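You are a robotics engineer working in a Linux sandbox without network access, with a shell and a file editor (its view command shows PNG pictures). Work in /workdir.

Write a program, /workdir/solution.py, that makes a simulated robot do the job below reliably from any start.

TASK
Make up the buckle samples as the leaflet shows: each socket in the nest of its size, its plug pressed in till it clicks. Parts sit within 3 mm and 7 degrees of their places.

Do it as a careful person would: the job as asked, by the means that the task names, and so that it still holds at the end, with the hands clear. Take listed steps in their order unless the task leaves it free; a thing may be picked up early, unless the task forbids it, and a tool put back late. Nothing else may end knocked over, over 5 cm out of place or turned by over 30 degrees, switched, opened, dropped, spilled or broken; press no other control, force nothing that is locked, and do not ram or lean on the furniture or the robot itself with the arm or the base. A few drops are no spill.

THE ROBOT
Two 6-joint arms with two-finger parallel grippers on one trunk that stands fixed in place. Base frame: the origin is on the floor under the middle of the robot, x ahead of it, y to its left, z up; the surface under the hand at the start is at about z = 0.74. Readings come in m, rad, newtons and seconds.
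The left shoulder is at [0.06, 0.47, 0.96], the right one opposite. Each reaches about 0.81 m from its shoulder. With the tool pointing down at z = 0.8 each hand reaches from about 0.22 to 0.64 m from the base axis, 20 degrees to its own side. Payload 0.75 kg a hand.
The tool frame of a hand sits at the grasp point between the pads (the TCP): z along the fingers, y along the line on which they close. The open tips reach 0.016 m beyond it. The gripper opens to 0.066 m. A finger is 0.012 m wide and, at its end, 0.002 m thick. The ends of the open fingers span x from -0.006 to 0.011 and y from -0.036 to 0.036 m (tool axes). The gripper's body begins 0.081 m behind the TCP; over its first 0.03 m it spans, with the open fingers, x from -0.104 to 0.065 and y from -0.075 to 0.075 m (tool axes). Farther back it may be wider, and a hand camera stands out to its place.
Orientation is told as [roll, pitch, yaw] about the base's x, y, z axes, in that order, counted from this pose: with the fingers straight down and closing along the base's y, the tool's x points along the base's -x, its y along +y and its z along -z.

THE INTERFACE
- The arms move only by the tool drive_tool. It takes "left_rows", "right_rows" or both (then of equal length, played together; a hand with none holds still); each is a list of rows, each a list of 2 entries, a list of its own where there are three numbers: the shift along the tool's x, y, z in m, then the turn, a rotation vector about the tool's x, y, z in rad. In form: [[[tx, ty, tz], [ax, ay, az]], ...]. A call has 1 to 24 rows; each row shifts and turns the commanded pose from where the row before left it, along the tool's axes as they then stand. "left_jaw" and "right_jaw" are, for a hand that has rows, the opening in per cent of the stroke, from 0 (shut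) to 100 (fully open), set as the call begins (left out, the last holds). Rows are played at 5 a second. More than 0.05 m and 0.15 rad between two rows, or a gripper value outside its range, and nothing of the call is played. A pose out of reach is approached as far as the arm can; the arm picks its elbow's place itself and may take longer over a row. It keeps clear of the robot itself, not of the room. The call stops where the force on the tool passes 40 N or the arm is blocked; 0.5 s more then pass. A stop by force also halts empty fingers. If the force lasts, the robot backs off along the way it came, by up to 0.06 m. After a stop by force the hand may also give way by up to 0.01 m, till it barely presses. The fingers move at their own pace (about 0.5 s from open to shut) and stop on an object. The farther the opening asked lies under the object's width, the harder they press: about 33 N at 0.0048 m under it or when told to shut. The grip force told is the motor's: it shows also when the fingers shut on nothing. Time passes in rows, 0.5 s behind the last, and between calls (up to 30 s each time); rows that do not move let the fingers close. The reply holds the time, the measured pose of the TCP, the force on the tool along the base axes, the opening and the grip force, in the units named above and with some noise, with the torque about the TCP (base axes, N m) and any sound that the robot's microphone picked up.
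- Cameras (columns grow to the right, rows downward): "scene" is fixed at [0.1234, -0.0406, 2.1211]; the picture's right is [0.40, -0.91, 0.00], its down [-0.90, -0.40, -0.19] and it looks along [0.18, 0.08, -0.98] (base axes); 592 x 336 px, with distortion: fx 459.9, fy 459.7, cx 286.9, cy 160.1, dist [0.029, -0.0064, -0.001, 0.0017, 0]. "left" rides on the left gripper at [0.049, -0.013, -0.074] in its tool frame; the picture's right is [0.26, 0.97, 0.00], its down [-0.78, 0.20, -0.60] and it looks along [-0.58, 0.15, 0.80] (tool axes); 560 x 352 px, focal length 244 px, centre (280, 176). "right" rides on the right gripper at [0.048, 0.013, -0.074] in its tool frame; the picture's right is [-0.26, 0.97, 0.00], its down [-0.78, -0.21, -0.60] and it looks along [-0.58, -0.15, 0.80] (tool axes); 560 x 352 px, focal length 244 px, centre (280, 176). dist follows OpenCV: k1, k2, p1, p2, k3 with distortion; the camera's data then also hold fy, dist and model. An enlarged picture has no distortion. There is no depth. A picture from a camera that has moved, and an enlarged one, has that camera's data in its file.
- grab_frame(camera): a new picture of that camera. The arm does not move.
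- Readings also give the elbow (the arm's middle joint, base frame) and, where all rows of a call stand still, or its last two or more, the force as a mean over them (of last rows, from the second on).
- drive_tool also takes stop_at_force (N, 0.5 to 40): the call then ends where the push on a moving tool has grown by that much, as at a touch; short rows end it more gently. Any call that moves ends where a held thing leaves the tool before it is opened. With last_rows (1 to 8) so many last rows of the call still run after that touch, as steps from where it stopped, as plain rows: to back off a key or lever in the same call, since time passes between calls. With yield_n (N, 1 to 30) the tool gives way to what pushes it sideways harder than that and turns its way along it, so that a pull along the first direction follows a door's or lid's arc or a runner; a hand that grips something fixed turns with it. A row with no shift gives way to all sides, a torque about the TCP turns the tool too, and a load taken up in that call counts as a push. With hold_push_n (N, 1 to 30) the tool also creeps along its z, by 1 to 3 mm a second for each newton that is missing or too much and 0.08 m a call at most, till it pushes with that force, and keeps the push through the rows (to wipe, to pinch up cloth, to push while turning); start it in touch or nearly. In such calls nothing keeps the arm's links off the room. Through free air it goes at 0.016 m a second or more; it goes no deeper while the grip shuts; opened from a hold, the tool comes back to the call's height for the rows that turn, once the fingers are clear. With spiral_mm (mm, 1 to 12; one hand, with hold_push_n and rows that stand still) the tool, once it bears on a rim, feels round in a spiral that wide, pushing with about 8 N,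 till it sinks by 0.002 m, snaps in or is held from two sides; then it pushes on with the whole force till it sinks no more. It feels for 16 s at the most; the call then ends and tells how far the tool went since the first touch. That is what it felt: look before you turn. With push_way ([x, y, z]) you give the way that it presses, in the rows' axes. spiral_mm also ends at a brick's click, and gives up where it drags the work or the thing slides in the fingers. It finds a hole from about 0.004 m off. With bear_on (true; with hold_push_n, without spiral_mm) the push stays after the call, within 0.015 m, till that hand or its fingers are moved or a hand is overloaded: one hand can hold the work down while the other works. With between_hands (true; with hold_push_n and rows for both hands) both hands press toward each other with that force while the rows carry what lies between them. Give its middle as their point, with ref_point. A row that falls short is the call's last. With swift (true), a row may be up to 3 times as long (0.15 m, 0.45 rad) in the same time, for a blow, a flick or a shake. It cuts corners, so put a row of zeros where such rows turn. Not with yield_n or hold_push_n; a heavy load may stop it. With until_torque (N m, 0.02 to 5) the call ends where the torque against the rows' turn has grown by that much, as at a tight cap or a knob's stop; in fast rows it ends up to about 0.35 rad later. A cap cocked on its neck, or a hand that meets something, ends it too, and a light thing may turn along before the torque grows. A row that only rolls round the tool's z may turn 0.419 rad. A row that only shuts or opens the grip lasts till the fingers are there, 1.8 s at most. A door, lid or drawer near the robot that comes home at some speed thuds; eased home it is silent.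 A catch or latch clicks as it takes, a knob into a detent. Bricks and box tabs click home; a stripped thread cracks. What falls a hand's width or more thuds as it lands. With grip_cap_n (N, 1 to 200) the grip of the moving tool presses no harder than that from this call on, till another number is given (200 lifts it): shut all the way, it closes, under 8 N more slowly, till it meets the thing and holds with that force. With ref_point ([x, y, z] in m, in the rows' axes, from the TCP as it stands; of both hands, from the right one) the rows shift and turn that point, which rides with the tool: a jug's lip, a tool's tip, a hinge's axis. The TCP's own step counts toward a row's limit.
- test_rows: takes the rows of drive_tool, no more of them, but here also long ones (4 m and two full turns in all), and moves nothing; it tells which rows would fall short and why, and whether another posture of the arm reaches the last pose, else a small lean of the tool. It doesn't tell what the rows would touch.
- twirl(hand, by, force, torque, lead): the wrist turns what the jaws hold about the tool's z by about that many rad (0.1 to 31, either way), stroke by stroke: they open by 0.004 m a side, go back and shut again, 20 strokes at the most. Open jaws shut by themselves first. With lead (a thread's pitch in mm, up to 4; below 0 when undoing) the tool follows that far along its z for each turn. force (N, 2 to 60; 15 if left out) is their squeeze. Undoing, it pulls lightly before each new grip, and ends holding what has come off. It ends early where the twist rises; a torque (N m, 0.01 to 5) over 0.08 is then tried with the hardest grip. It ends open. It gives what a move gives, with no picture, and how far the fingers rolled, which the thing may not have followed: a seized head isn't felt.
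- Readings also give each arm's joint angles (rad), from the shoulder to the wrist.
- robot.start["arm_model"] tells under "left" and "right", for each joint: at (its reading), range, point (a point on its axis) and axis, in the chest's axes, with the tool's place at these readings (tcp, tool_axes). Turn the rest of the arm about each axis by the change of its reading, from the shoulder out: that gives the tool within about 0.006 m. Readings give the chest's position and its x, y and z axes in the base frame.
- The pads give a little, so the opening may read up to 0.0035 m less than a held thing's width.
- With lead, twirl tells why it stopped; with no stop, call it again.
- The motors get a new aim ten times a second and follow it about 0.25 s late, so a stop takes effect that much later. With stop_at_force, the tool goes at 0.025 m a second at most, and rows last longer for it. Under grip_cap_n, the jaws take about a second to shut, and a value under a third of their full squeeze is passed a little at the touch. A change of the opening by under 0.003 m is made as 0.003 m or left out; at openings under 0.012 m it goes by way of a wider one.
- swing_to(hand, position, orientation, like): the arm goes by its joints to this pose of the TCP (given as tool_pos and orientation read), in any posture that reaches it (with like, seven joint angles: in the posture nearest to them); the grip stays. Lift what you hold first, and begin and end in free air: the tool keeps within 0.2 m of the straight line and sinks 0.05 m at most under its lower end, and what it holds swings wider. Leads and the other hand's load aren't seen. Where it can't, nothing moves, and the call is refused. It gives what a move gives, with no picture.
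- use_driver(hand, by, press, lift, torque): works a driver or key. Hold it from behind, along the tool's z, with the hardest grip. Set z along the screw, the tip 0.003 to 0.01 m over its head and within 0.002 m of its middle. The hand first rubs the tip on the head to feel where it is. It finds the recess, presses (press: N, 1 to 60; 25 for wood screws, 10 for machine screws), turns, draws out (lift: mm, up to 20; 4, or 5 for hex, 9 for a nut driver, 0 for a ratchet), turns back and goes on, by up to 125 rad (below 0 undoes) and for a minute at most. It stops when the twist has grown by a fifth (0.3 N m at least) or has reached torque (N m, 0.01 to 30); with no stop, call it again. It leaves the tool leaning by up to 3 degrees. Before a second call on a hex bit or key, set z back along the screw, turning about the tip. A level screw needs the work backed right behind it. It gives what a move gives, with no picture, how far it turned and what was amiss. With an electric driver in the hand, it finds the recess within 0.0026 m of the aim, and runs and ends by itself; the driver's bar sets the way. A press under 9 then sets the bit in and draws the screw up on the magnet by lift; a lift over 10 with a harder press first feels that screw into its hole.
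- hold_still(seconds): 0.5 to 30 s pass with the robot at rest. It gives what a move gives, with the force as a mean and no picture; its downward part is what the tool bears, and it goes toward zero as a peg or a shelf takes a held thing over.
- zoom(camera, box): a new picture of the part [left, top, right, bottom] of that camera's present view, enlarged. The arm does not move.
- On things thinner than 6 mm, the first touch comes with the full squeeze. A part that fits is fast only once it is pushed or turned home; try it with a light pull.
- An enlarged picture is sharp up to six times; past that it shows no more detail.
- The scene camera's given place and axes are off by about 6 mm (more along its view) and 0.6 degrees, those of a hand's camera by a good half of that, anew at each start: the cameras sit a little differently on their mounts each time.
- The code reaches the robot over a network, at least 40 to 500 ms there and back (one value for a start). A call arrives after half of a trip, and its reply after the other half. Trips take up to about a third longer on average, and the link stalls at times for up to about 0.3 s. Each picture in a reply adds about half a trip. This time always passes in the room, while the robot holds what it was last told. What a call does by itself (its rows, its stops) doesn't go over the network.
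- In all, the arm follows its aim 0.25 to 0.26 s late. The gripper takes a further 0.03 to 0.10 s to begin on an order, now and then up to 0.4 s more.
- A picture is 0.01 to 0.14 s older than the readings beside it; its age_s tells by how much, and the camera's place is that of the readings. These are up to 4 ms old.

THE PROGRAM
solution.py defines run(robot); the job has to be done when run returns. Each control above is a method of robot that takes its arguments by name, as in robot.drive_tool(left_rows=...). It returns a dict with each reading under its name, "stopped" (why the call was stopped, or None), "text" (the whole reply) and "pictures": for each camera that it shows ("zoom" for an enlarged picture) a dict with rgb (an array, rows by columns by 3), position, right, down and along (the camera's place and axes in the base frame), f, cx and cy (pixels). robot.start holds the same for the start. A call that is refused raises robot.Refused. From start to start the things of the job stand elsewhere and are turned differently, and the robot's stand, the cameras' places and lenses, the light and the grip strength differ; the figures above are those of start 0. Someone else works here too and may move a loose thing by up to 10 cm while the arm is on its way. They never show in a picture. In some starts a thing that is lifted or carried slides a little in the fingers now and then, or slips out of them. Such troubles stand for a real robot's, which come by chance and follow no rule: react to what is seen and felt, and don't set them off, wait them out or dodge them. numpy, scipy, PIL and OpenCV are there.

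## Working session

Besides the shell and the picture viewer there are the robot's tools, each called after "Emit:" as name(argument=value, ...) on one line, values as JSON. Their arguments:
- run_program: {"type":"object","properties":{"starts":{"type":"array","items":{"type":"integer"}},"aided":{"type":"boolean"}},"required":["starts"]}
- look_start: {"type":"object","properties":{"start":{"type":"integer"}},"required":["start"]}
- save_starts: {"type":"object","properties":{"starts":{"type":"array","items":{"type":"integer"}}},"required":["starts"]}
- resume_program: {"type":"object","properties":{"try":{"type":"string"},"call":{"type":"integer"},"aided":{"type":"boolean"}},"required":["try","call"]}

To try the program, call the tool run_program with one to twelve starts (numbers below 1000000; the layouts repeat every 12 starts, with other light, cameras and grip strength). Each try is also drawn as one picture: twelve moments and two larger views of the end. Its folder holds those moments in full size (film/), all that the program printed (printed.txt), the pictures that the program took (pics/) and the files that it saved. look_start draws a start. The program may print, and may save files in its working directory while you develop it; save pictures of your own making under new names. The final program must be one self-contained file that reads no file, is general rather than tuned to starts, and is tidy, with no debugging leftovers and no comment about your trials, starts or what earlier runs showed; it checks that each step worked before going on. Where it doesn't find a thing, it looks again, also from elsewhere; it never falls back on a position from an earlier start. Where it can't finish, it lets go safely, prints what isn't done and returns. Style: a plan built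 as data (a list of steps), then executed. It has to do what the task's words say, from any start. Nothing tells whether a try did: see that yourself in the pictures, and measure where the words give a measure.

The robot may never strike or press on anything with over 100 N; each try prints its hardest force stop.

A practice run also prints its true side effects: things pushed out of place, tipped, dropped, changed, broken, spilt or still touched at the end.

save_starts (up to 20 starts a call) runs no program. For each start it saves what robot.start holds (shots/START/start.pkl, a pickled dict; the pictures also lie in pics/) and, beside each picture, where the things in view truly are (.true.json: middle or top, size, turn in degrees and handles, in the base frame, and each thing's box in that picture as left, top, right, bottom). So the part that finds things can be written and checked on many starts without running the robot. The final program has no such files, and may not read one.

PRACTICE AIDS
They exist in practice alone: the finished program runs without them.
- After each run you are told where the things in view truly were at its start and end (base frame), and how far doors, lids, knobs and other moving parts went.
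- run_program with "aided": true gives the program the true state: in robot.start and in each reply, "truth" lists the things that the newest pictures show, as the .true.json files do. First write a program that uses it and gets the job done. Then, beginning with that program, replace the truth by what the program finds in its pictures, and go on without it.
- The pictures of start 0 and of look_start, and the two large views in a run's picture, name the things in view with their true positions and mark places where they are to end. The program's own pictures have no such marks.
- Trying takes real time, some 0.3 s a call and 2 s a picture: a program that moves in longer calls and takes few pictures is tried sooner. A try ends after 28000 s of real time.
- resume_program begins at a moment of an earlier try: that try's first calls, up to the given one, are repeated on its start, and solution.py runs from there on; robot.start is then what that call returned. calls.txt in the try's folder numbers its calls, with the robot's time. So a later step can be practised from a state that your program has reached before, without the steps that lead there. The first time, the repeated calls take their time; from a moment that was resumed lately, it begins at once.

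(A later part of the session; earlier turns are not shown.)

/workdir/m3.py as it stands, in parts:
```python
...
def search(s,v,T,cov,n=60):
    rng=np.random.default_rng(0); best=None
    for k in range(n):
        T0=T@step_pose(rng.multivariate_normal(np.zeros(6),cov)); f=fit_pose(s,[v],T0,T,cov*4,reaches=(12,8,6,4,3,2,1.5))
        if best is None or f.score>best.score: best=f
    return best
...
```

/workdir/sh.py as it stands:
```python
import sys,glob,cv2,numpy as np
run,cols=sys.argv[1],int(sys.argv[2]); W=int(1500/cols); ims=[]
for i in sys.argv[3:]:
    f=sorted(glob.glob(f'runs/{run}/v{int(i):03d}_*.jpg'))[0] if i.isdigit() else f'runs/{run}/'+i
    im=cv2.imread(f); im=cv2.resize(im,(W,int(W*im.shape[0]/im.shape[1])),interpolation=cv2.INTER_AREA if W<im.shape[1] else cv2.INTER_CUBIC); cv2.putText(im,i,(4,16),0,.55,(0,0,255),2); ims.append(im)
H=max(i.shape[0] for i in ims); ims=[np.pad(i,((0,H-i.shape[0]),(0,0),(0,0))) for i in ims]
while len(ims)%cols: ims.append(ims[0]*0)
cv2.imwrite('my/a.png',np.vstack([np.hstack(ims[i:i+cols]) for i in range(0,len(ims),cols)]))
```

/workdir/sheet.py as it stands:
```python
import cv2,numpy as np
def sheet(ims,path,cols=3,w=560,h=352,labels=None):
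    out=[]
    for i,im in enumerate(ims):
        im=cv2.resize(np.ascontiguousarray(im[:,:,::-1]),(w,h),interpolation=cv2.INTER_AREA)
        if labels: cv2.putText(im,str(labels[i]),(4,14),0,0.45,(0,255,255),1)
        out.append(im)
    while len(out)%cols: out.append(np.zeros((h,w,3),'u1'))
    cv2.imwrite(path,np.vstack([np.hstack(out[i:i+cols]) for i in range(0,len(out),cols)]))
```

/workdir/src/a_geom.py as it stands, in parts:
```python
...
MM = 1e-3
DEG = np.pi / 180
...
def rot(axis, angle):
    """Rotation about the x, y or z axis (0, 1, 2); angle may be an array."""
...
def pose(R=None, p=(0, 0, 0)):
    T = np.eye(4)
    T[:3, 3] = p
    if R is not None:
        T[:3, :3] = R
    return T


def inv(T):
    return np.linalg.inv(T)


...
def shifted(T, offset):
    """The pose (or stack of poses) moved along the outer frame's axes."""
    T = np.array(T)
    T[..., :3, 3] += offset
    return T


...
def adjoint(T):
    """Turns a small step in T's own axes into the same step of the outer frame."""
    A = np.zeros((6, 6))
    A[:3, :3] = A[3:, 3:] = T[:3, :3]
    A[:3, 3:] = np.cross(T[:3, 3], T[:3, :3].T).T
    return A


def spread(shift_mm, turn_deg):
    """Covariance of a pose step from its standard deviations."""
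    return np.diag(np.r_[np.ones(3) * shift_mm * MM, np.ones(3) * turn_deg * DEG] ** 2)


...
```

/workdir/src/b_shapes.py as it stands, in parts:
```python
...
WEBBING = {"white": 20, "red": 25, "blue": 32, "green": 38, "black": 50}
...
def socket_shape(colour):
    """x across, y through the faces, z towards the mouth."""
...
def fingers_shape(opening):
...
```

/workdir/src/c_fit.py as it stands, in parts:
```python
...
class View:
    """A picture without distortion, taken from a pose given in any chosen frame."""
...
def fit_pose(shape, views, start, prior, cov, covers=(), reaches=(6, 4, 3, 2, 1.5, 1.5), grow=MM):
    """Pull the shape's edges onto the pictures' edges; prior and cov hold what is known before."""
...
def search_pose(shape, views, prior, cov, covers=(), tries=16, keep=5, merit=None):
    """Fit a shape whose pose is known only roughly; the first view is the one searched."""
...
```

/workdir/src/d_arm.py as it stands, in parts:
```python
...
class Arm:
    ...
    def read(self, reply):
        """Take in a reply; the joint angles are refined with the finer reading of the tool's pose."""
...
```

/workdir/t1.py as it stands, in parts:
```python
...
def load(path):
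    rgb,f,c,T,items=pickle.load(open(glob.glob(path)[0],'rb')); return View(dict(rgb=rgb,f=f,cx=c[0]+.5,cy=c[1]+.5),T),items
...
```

View /workdir/my/a.png

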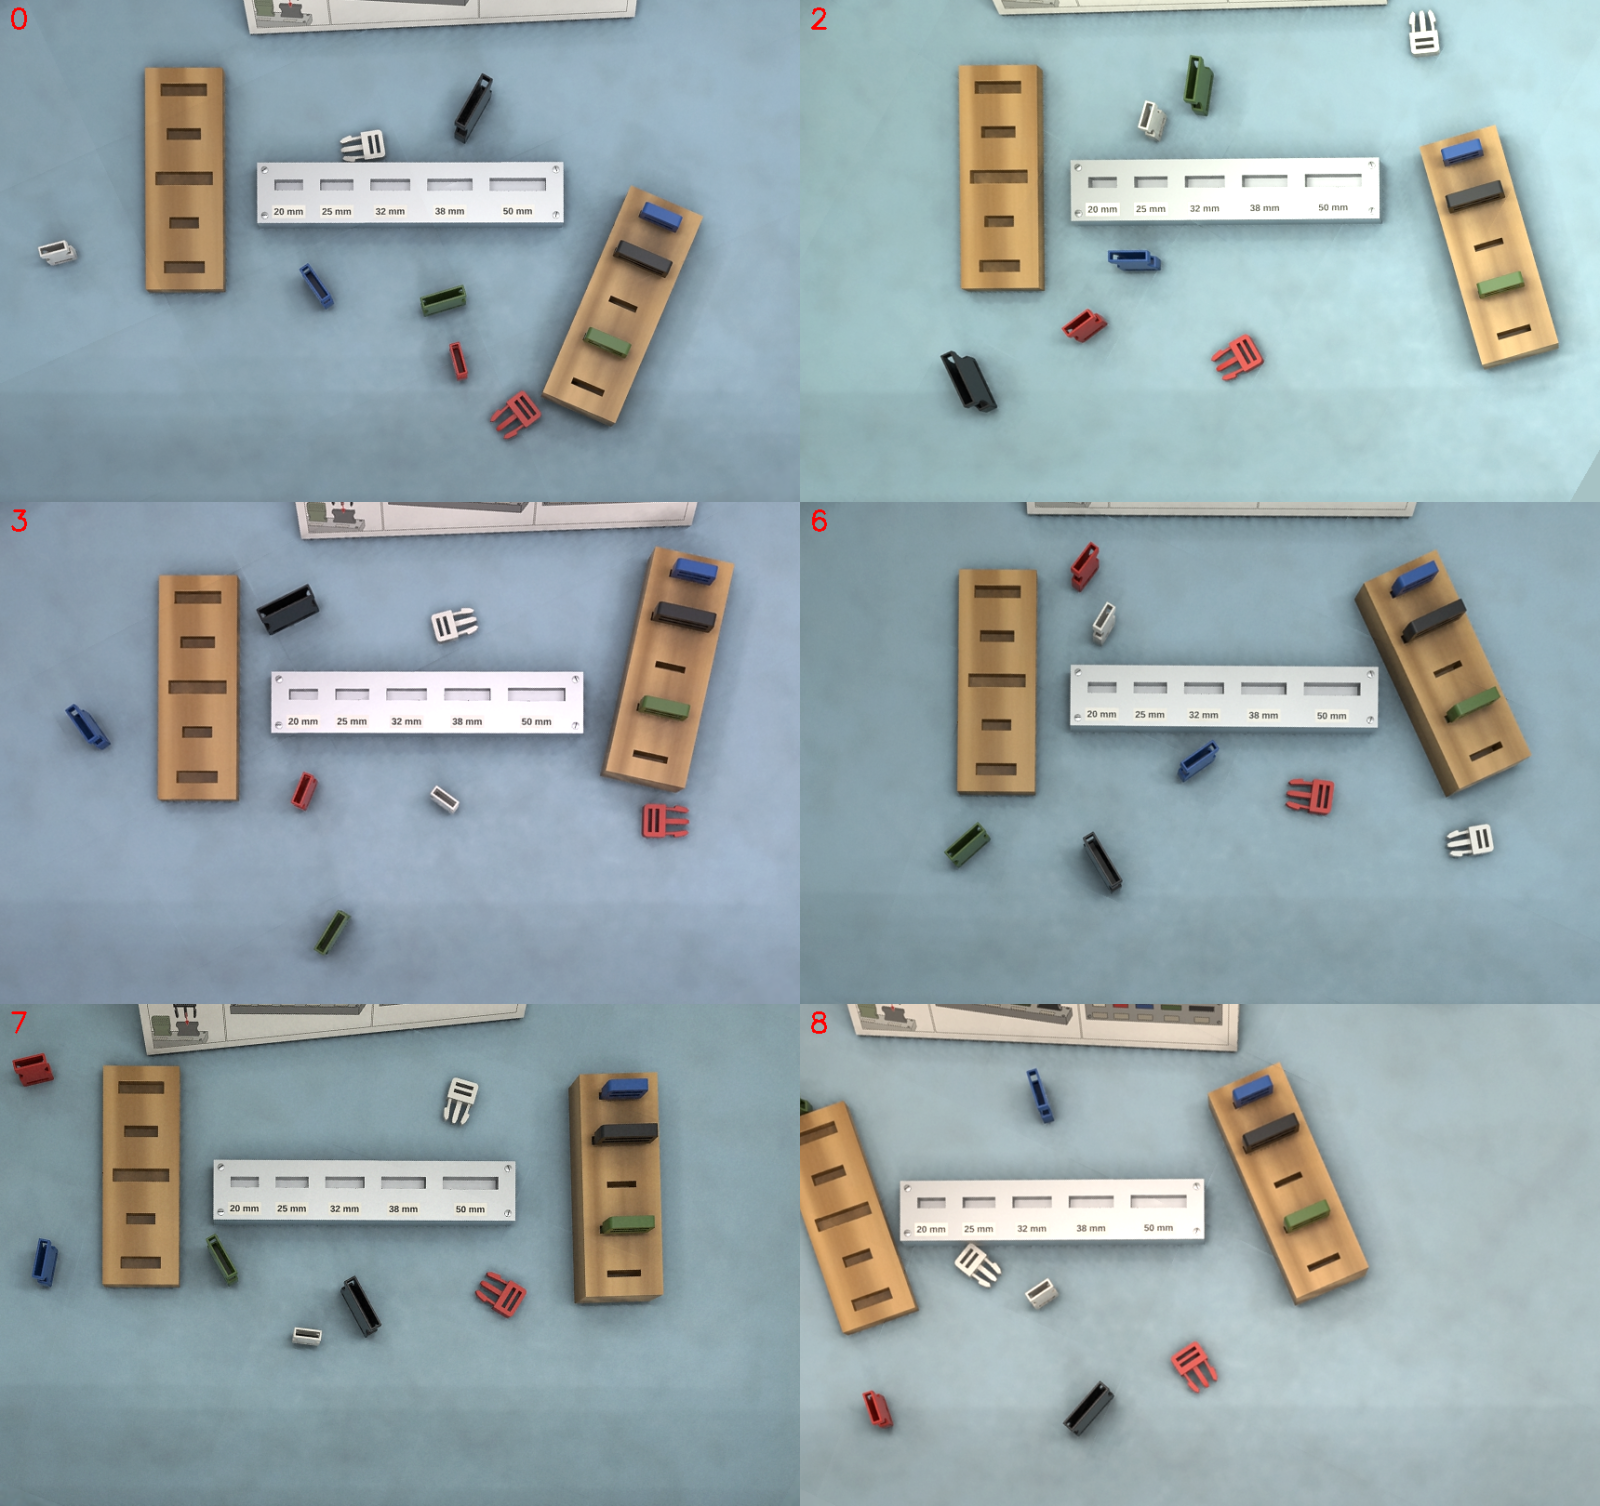

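```bash
cd /workdir; grep -h "fingers" runs/02[0-3]_start*/log.txt | cut -c1-120; python3 sh.py 023_start6 2 2 6; cp my/a.png my/b.png; python3 sh.py 023_start10 2 2 6; python3 -c "
import cv2,numpy as np
cv2.imwrite('my/a.png',np.vstack([cv2.imread('my/b.png'),cv2.imread('my/a.png')]))"
```

```text
c13    v2 calibrate_mount search fingers 0.97 87 [0.7 -2.6 -7.1 | 0.0 -0.0 -0.1]
c22    v6 calibrate_mount search fingers 0.99 101 [3.6 -2.9 3.6 | 0.2 -0.0 -0.2]
c12    v2 calibrate_mount search fingers 0.99 97 [-0.1 4.3 -1.5 | -0.1 -0.1 0.1]
c23    v6 calibrate_mount search fingers 0.98 102 [1.1 0.4 2.9 | 0.1 0.1 -0.3]
c11    v2 calibrate_mount search fingers 0.96 104 [-2.9 1.0 4.1 | 0.0 0.0 -0.0]
c22    v6 calibrate_mount search fingers 0.97 97 [0.6 2.9 -0.2 | 0.2 -0.0 -0.3]
c11    v2 calibrate_mount search fingers 0.99 105 [-4.5 -1.6 4.8 | -0.0 -0.0 0.2]
c20    v6 calibrate_mount search fingers 0.98 106 [-2.2 0.0 6.0 | -0.1 0.0 0.0]
c13    v2 calibrate_mount search fingers 0.97 87 [0.7 -2.6 -7.1 | 0.0 -0.0 -0.1]
c22    v6 calibrate_mount search fingers 0.99 101 [3.6 -2.9 3.6 | 0.2 -0.0 -0.2]
c12    v2 calibrate_mount search fingers 0.95 98 [-1.9 1.2 -0.4 | 0.1 -0.0 -0.0]
c21    v6 calibrate_mount search fingers 0.67 94 [0.4 4.6 -1.1 | -0.2 0.0 0.2]
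c11    v2 calibrate_mount search fingers 0.95 102 [-0.5 3.4 3.2 | -0.1 -0.1 0.2]
c23    v6 calibrate_mount search fingers 0.98 90 [3.5 1.3 -5.5 | 0.1 0.1 -0.3]
c11    v2 calibrate_mount search fingers 0.99 101 [-2.6 -1.8 1.9 | 0.2 -0.0 -0.1]
c22    v6 calibrate_mount search fingers 0.98 100 [2.9 4.8 3.5 | 0.0 -0.0 -0.2]
c15    v2 calibrate_mount search fingers 0.98 96 [-1.7 3.1 -1.6 | -0.0 0.0 -0.0]
c26    v6 calibrate_mount search fingers 0.98 99 [-0.1 0.3 0.4 | -0.1 0.1 0.0]
c11    v2 calibrate_mount search fingers 0.98 104 [-2.9 1.0 4.2 | 0.0 0.1 -0.0]
c22    v6 calibrate_mount search fingers 0.97 97 [0.6 2.9 -0.2 | 0.2 -0.0 -0.3]
c12    v2 calibrate_mount search fingers 0.99 102 [0.9 0.3 3.0 | 0.2 0.1 -0.1]
c23    v6 calibrate_mount search fingers 0.62 95 [5.7 -0.6 -3.0 | 0.2 0.0 -0.2]
c12    v2 calibrate_mount search fingers 0.98 95 [1.3 -1.0 -1.6 | 0.1 0.0 0.2]
c23    v6 calibrate_mount search fingers 0.97 105 [-3.7 -1.8 5.7 | -0.1 0.0 0.1]
```

View /workdir/my/a.png

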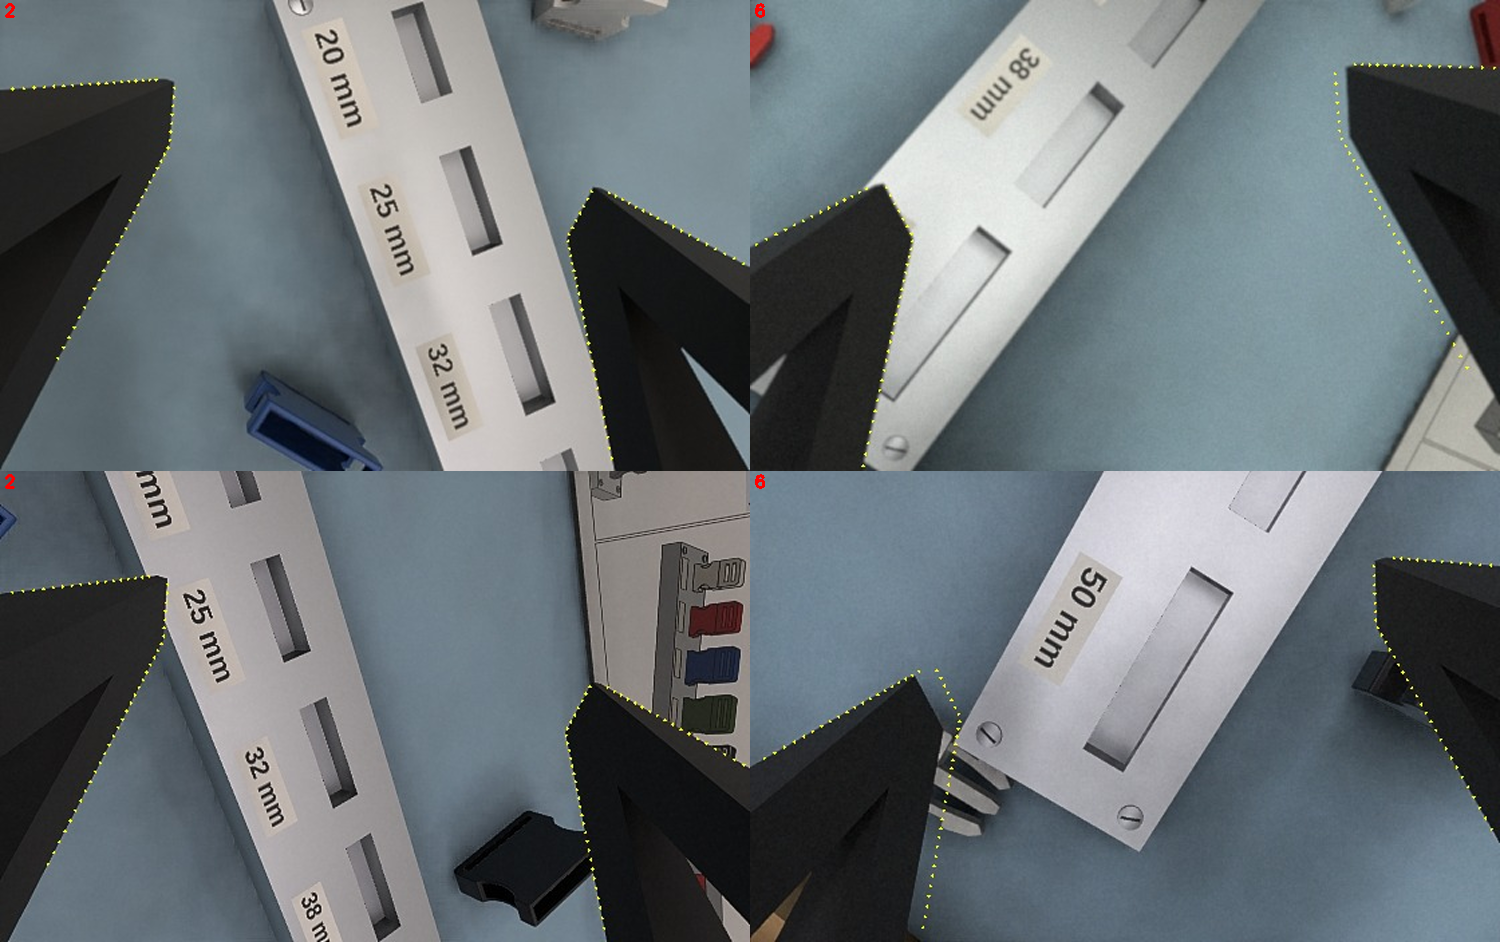

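```bash
cd /workdir; cat >> dev.py <<'E'
def load_view(f):
    d=pickle.load(open(f,'rb')); rgb=cv2.imdecode(d['png'],1)
    return View(dict(rgb=rgb,f=d['f'],cx=d['centre'][0]+.5,cy=d['centre'][1]+.5),d['T']),d
E
cat > t9.py <<'E'
from x import *
for j in sorted(glob.glob('runs/02[0-3]_start*/v*_fingers.jpg')):
    v,d=load_view(j.replace('_fingers.jpg','.pkl')); S=fingers_shape(66.0); t=time.time()
    out=[]
    for sh in ((0,0,0),(3,3,3),(-3,3,-4),(3,-4,-4)):
        v.T=shifted(d['T'],np.array(sh)*MM)
        f=search_pose(S,[v],np.eye(4),spread(3.5,.35))
        g=fit_pose(S,[v],f.pose,np.eye(4),spread(3.5,.35),(),(20,12,6,4,3,2,1.5))
        out.append('%.2f>%.2f'%(f.score,g.score))
    print(j[5:22],out)
E
python3 t9.py
```

```text
021_start1/v002_f ['0.97>0.97', '0.97>0.97', '0.97>0.97', '0.42>0.42']
021_start1/v006_f ['0.99>0.99', '0.99>0.98', '0.99>0.99', '0.99>0.99']
021_start4/v002_f ['0.99>0.99', '0.99>0.99', '0.99>0.99', '0.99>0.99']
021_start4/v006_f ['0.98>0.98', '0.98>0.98', '0.98>0.98', '0.98>0.98']
021_start5/v002_f ['0.96>0.96', '0.96>0.96', '0.97>0.96', '0.97>0.96']
021_start5/v006_f ['0.97>0.97', '0.97>0.97', '0.97>0.97', '0.97>0.97']
021_start9/v002_f ['0.99>0.99', '0.99>0.98', '0.99>0.99', '0.99>0.99']
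021_start9/v006_f ['0.98>0.98', '0.98>0.98', '0.98>0.98', '0.98>0.98']
023_start1/v002_f ['0.97>0.97', '0.97>0.97', '0.97>0.97', '0.43>0.42']
023_start1/v006_f ['0.99>0.99', '0.98>0.98', '0.99>0.99', '0.99>0.99']
023_start10/v002_ ['0.95>0.95', '0.95>0.95', '0.95>0.95', '0.95>0.95']
023_start10/v006_ ['0.67>0.95', '0.95>0.95', '0.66>0.95', '0.46>0.47']
023_start11/v002_ ['0.95>0.95', '0.95>0.95', '0.95>0.95', '0.95>0.95']
023_start11/v006_ ['0.98>0.98', '0.98>0.98', '0.63>0.98', '0.58>0.58']
023_start2/v002_f ['0.99>0.99', '0.99>0.99', '0.99>0.99', '0.99>0.99']
023_start2/v006_f ['0.98>0.98', '0.98>0.98', '0.98>0.98', '0.98>0.98']
023_start3/v002_f ['0.98>0.98', '0.98>0.98', '0.98>0.98', '0.98>0.98']
023_start3/v006_f ['0.98>0.98', '0.98>0.98', '0.98>0.98', '0.98>0.98']
023_start5/v002_f ['0.98>0.98', '0.98>0.98', '0.98>0.98', '0.98>0.98']
023_start5/v006_f ['0.97>0.97', '0.97>0.97', '0.97>0.97', '0.97>0.97']
023_start6/v002_f ['0.99>0.99', '0.99>0.99', '0.99>0.99', '0.99>0.99']
023_start6/v006_f ['0.62>0.98', '0.65>0.98', '0.48>0.98', '0.45>0.42']
023_start7/v002_f ['0.98>0.98', '0.98>0.98', '0.98>0.98', '0.98>0.98']
023_start7/v006_f ['0.97>0.97', '0.97>0.97', '0.97>0.97', '0.97>0.97']
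```

```bash
cd /workdir; for d in runs/021_start{4,9} runs/023_start*; do echo "== $d"; grep -h "Setback at" $d/printed.txt | cut -c12-170; grep -h "HEARD" $d/log.txt | grep -v snap | cut -c1-80| head -8; done
```

```text
== runs/021_start4
== runs/021_start9
the white plug into its socket: the left hand did not get round the white plug.
the red plug into its socket: the red plug is no longer where it was.
== runs/023_start1
== runs/023_start10
the black socket into the 50 mm nest: the black socket did not go in.
the black socket into the 50 mm nest: the black socket did not go in.
the black socket into the 50 mm nest: the black socket did not go in.
== runs/023_start11
== runs/023_start2
== runs/023_start3
== runs/023_start5
the white socket into the 20 mm nest: the left hand did not get round the white socket.
the black socket into the 50 mm nest: the black socket did not come into the right grasp.
== runs/023_start6
the red socket into the 25 mm nest: the left arm was stopped: stopped in row 2 (left hand): the force on the tool passed its limit at 40 N (the readings are fr
the red socket into the 25 mm nest: the left arm was stopped: stopped in row 2 (left hand): the force on the tool passed its limit at 40 N (the readings are fr
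the blue plug into its socket: the blue plug did not go in.
the black socket into the 50 mm nest: the black socket is no longer where it was.
the black socket into the 50 mm nest: the black socket is no longer where it was.
the black socket into the 50 mm nest: the black socket is no longer where it was.
the black plug into its socket: the right arm cannot reach so far.
the black plug into its socket: the black plug did not go home.
== runs/023_start7
the white plug into its socket: the right arm was stopped: stopped in row 4 (right hand): the held thing left the tool; the commanded pose is now the measured 
```

```bash
cd /workdir; cat > t10.py <<'E'
from x import *
import re
shapes={c:socket_shape(c) for c in WEBBING}
for run in sorted(glob.glob('runs/023_start*')):
    L=open(run+'/log.txt').read().split('\n'); first=False
    for l in L:
        if 'PICK' in l: first='socket' in l; up=l.split()[-1]
        m=re.search(r' v(\d+) see search (\w+) socket',l)
        if m and first:
            first=False; v,d=load_view(run+'/v%03d.pkl'%int(m[1])); S=shapes[m[2]]; out=[]
            if m[2] not in('black','green','white'): continue
            for turn in (0,90,180,270):
                U=pose(rot(1,turn*DEG)); 
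                if up!='1':
                    ax=int(up); upv=np.eye(3)[ax]*np.sign(-d['prior'][2,ax])
                    U=shifted(U,upv*(S.size[2-ax]-S.size[ax])/2*(turn%180>0))
                b=adjoint(inv(U)); f=search_pose(S,[v],d['prior']@U,b@d['cov']@b.T,d['covers']); out.append('%.2f'%f.score)
            print(run[9:],m[1],m[2],'up',up,out)
E
python3 t10.py
```

```text
start1 11 white up 2 ['0.82', '0.27', '0.48', '0.23']
start1 99 green up 2 ['0.85', '0.65', '0.65', '0.54']
start1 121 black up 2 ['0.84', '0.35', '0.44', '0.37']
start1 126 black up 2 ['0.76', '0.61', '0.75', '0.50']
start10 11 white up 2 ['0.87', '0.30', '0.55', '0.29']
start10 90 green up 2 ['0.89', '0.49', '0.47', '0.50']
start10 95 green up 2 ['0.84', '0.69', '0.72', '0.60']
start10 143 black up 2 ['0.83', '0.63', '0.78', '0.54']
start10 170 black up 2 ['0.81', '0.68', '0.73', '0.65']
start10 201 black up 2 ['0.82', '0.66', '0.80', '0.54']
start10 237 black up 2 ['0.90', '0.57', '0.84', '0.54']
start11 11 white up 2 ['0.75', '0.22', '0.43', '0.23']
start11 92 green up 2 ['0.75', '0.47', '0.44', '0.45']
start11 97 green up 2 ['0.86', '0.51', '0.47', '0.50']
start11 124 black up 2 ['0.77', '0.52', '0.65', '0.55']
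start11 129 black up 0 ['0.57', '0.71', '0.61', '0.83']
start11 136 black up 0 ['0.88', '0.49', '0.62', '0.45']
start11 141 black up 2 ['0.82', '0.69', '0.79', '0.58']
start2 11 white up 2 ['0.81', '0.45', '0.65', '0.51']
start2 91 green up 2 ['0.76', '0.54', '0.60', '0.57']
start2 98 green up 2 ['0.88', '0.80', '0.78', '0.70']
start2 121 black up 2 ['0.88', '0.61', '0.90', '0.54']
start2 126 black up 2 ['0.85', '0.55', '0.68', '0.55']
start3 11 white up 2 ['0.79', '0.29', '0.49', '0.24']
start3 96 green up 2 ['0.76', '0.47', '0.47', '0.47']
start3 101 green up 2 ['0.89', '0.70', '0.70', '0.58']
start3 123 black up 2 ['0.86', '0.54', '0.70', '0.67']
start3 128 black up 2 ['0.87', '0.61', '0.73', '0.48']
start5 11 white up 2 ['0.78', '0.25', '0.42', '0.24']
start5 14 white up 2 ['0.84', '0.26', '0.43', '0.21']
start5 103 green up 2 ['0.86', '0.64', '0.78', '0.70']
start5 125 black up 2 ['0.82', '0.58', '0.73', '0.56']
start5 130 black up 0 ['0.52', '0.74', '0.59', '0.81']
start5 137 black up 0 ['0.87', '0.72', '0.75', '0.60']
start5 142 black up 0 ['0.62', '0.93', '0.67', '0.89']
start5 149 black up 0 ['0.88', '0.59', '0.75', '0.51']
start5 155 black up 2 ['0.70', '0.57', '0.64', '0.46']
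start6 11 white up 2 ['0.80', '0.35', '0.61', '0.41']
start6 132 green up 2 ['0.81', '0.49', '0.47', '0.45']
start6 137 green up 2 ['0.74', '0.55', '0.54', '0.50']
start6 186 black up 0 ['0.45', '0.71', '0.51', '0.84']
start6 188 black up 0 ['0.56', '0.73', '0.69', '0.85']
start6 191 black up 2 ['0.47', '0.41', '0.68', '0.45']
start6 193 black up 2 ['0.69', '0.48', '0.75', '0.42']
start7 11 white up 2 ['0.80', '0.26', '0.55', '0.31']
start7 119 green up 2 ['0.92', '0.45', '0.57', '0.46']
start7 141 black up 2 ['0.89', '0.57', '0.68', '0.52']
```

```bash
cd /workdir; python3 - <<'E'
import re,glob,collections,numpy as np
D=collections.defaultdict(list)
for f in glob.glob('runs/02[13]_start*/log.txt'):
    last=''
    for l in open(f):
        if ' -- ' in l: last=l.split()[2]
        m=re.search(r' v\d+ (\w+) (search|fit) (\w+ ?\w*) (\d\.\d\d) (\d+)',l)
        if m: D[(m[1]+('/'+last if m[1]=='see' else ''),m[3].split()[-1])].append((float(m[4]),int(m[5]),f[5:16],l.split()[1],m[3]))
for k,v in sorted(D.items()):
    s=np.array([x[0] for x in v]); print(k,len(v),np.percentile(s,[0,2,10,50]).round(2),'count min',min(x[1] for x in v),[x[2:] for x in sorted(v)[:2]])
E
```

```text
('calibrate_mount', 'fingers') 24 [0.62 0.64 0.95 0.98] count min 87 [('023_start6/', 'v6', 'fingers'), ('023_start10', 'v6', 'fingers')]
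('see/', 'fixture') 72 [0.41 0.47 0.61 0.81] count min 480 [('021_start5/', 'v8', 'fixture'), ('023_start5/', 'v8', 'fixture')]
('see/confirm', 'fixture') 103 [0.56 0.62 0.66 0.81] count min 59 [('023_start6/', 'v183', 'fixture'), ('023_start3/', 'v135', 'fixture')]
('see/confirm', 'plug') 51 [0.74 0.78 0.79 0.92] count min 112 [('023_start1/', 'v146', 'black plug'), ('023_start3/', 'v148', 'black plug')]
('see/confirm', 'socket') 52 [0.66 0.67 0.73 0.84] count min 107 [('023_start11', 'v21', 'white socket'), ('023_start3/', 'v22', 'white socket')]
('see/insert', 'fixture') 309 [0.   0.   0.61 0.8 ] count min 0 [('021_start9/', 'v35', 'fixture'), ('021_start9/', 'v49', 'fixture')]
('see/take', 'plug') 170 [0.02 0.69 0.74 0.82] count min 132 [('021_start1/', 'v22', 'white plug'), ('021_start9/', 'v72', 'red plug')]
('see/take', 'socket') 162 [0.45 0.51 0.74 0.84] count min 219 [('023_start6/', 'v186', 'black socket'), ('023_start6/', 'v191', 'black socket')]
('see_held', 'plug') 278 [0.19 0.54 0.67 0.77] count min 112 [('023_start2/', 'v24', 'white plug'), ('023_start6/', 'v212', 'black plug')]
('see_held', 'socket') 303 [0.13 0.53 0.63 0.78] count min 163 [('021_start5/', 'v42', 'red socket'), ('023_start2/', 'v93', 'green socket')]
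('see_mouth', 'socket') 153 [0.   0.   0.33 0.79] count min 0 [('021_start4/', 'v109', 'green socket'), ('021_start4/', 'v112', 'green socket')]
```

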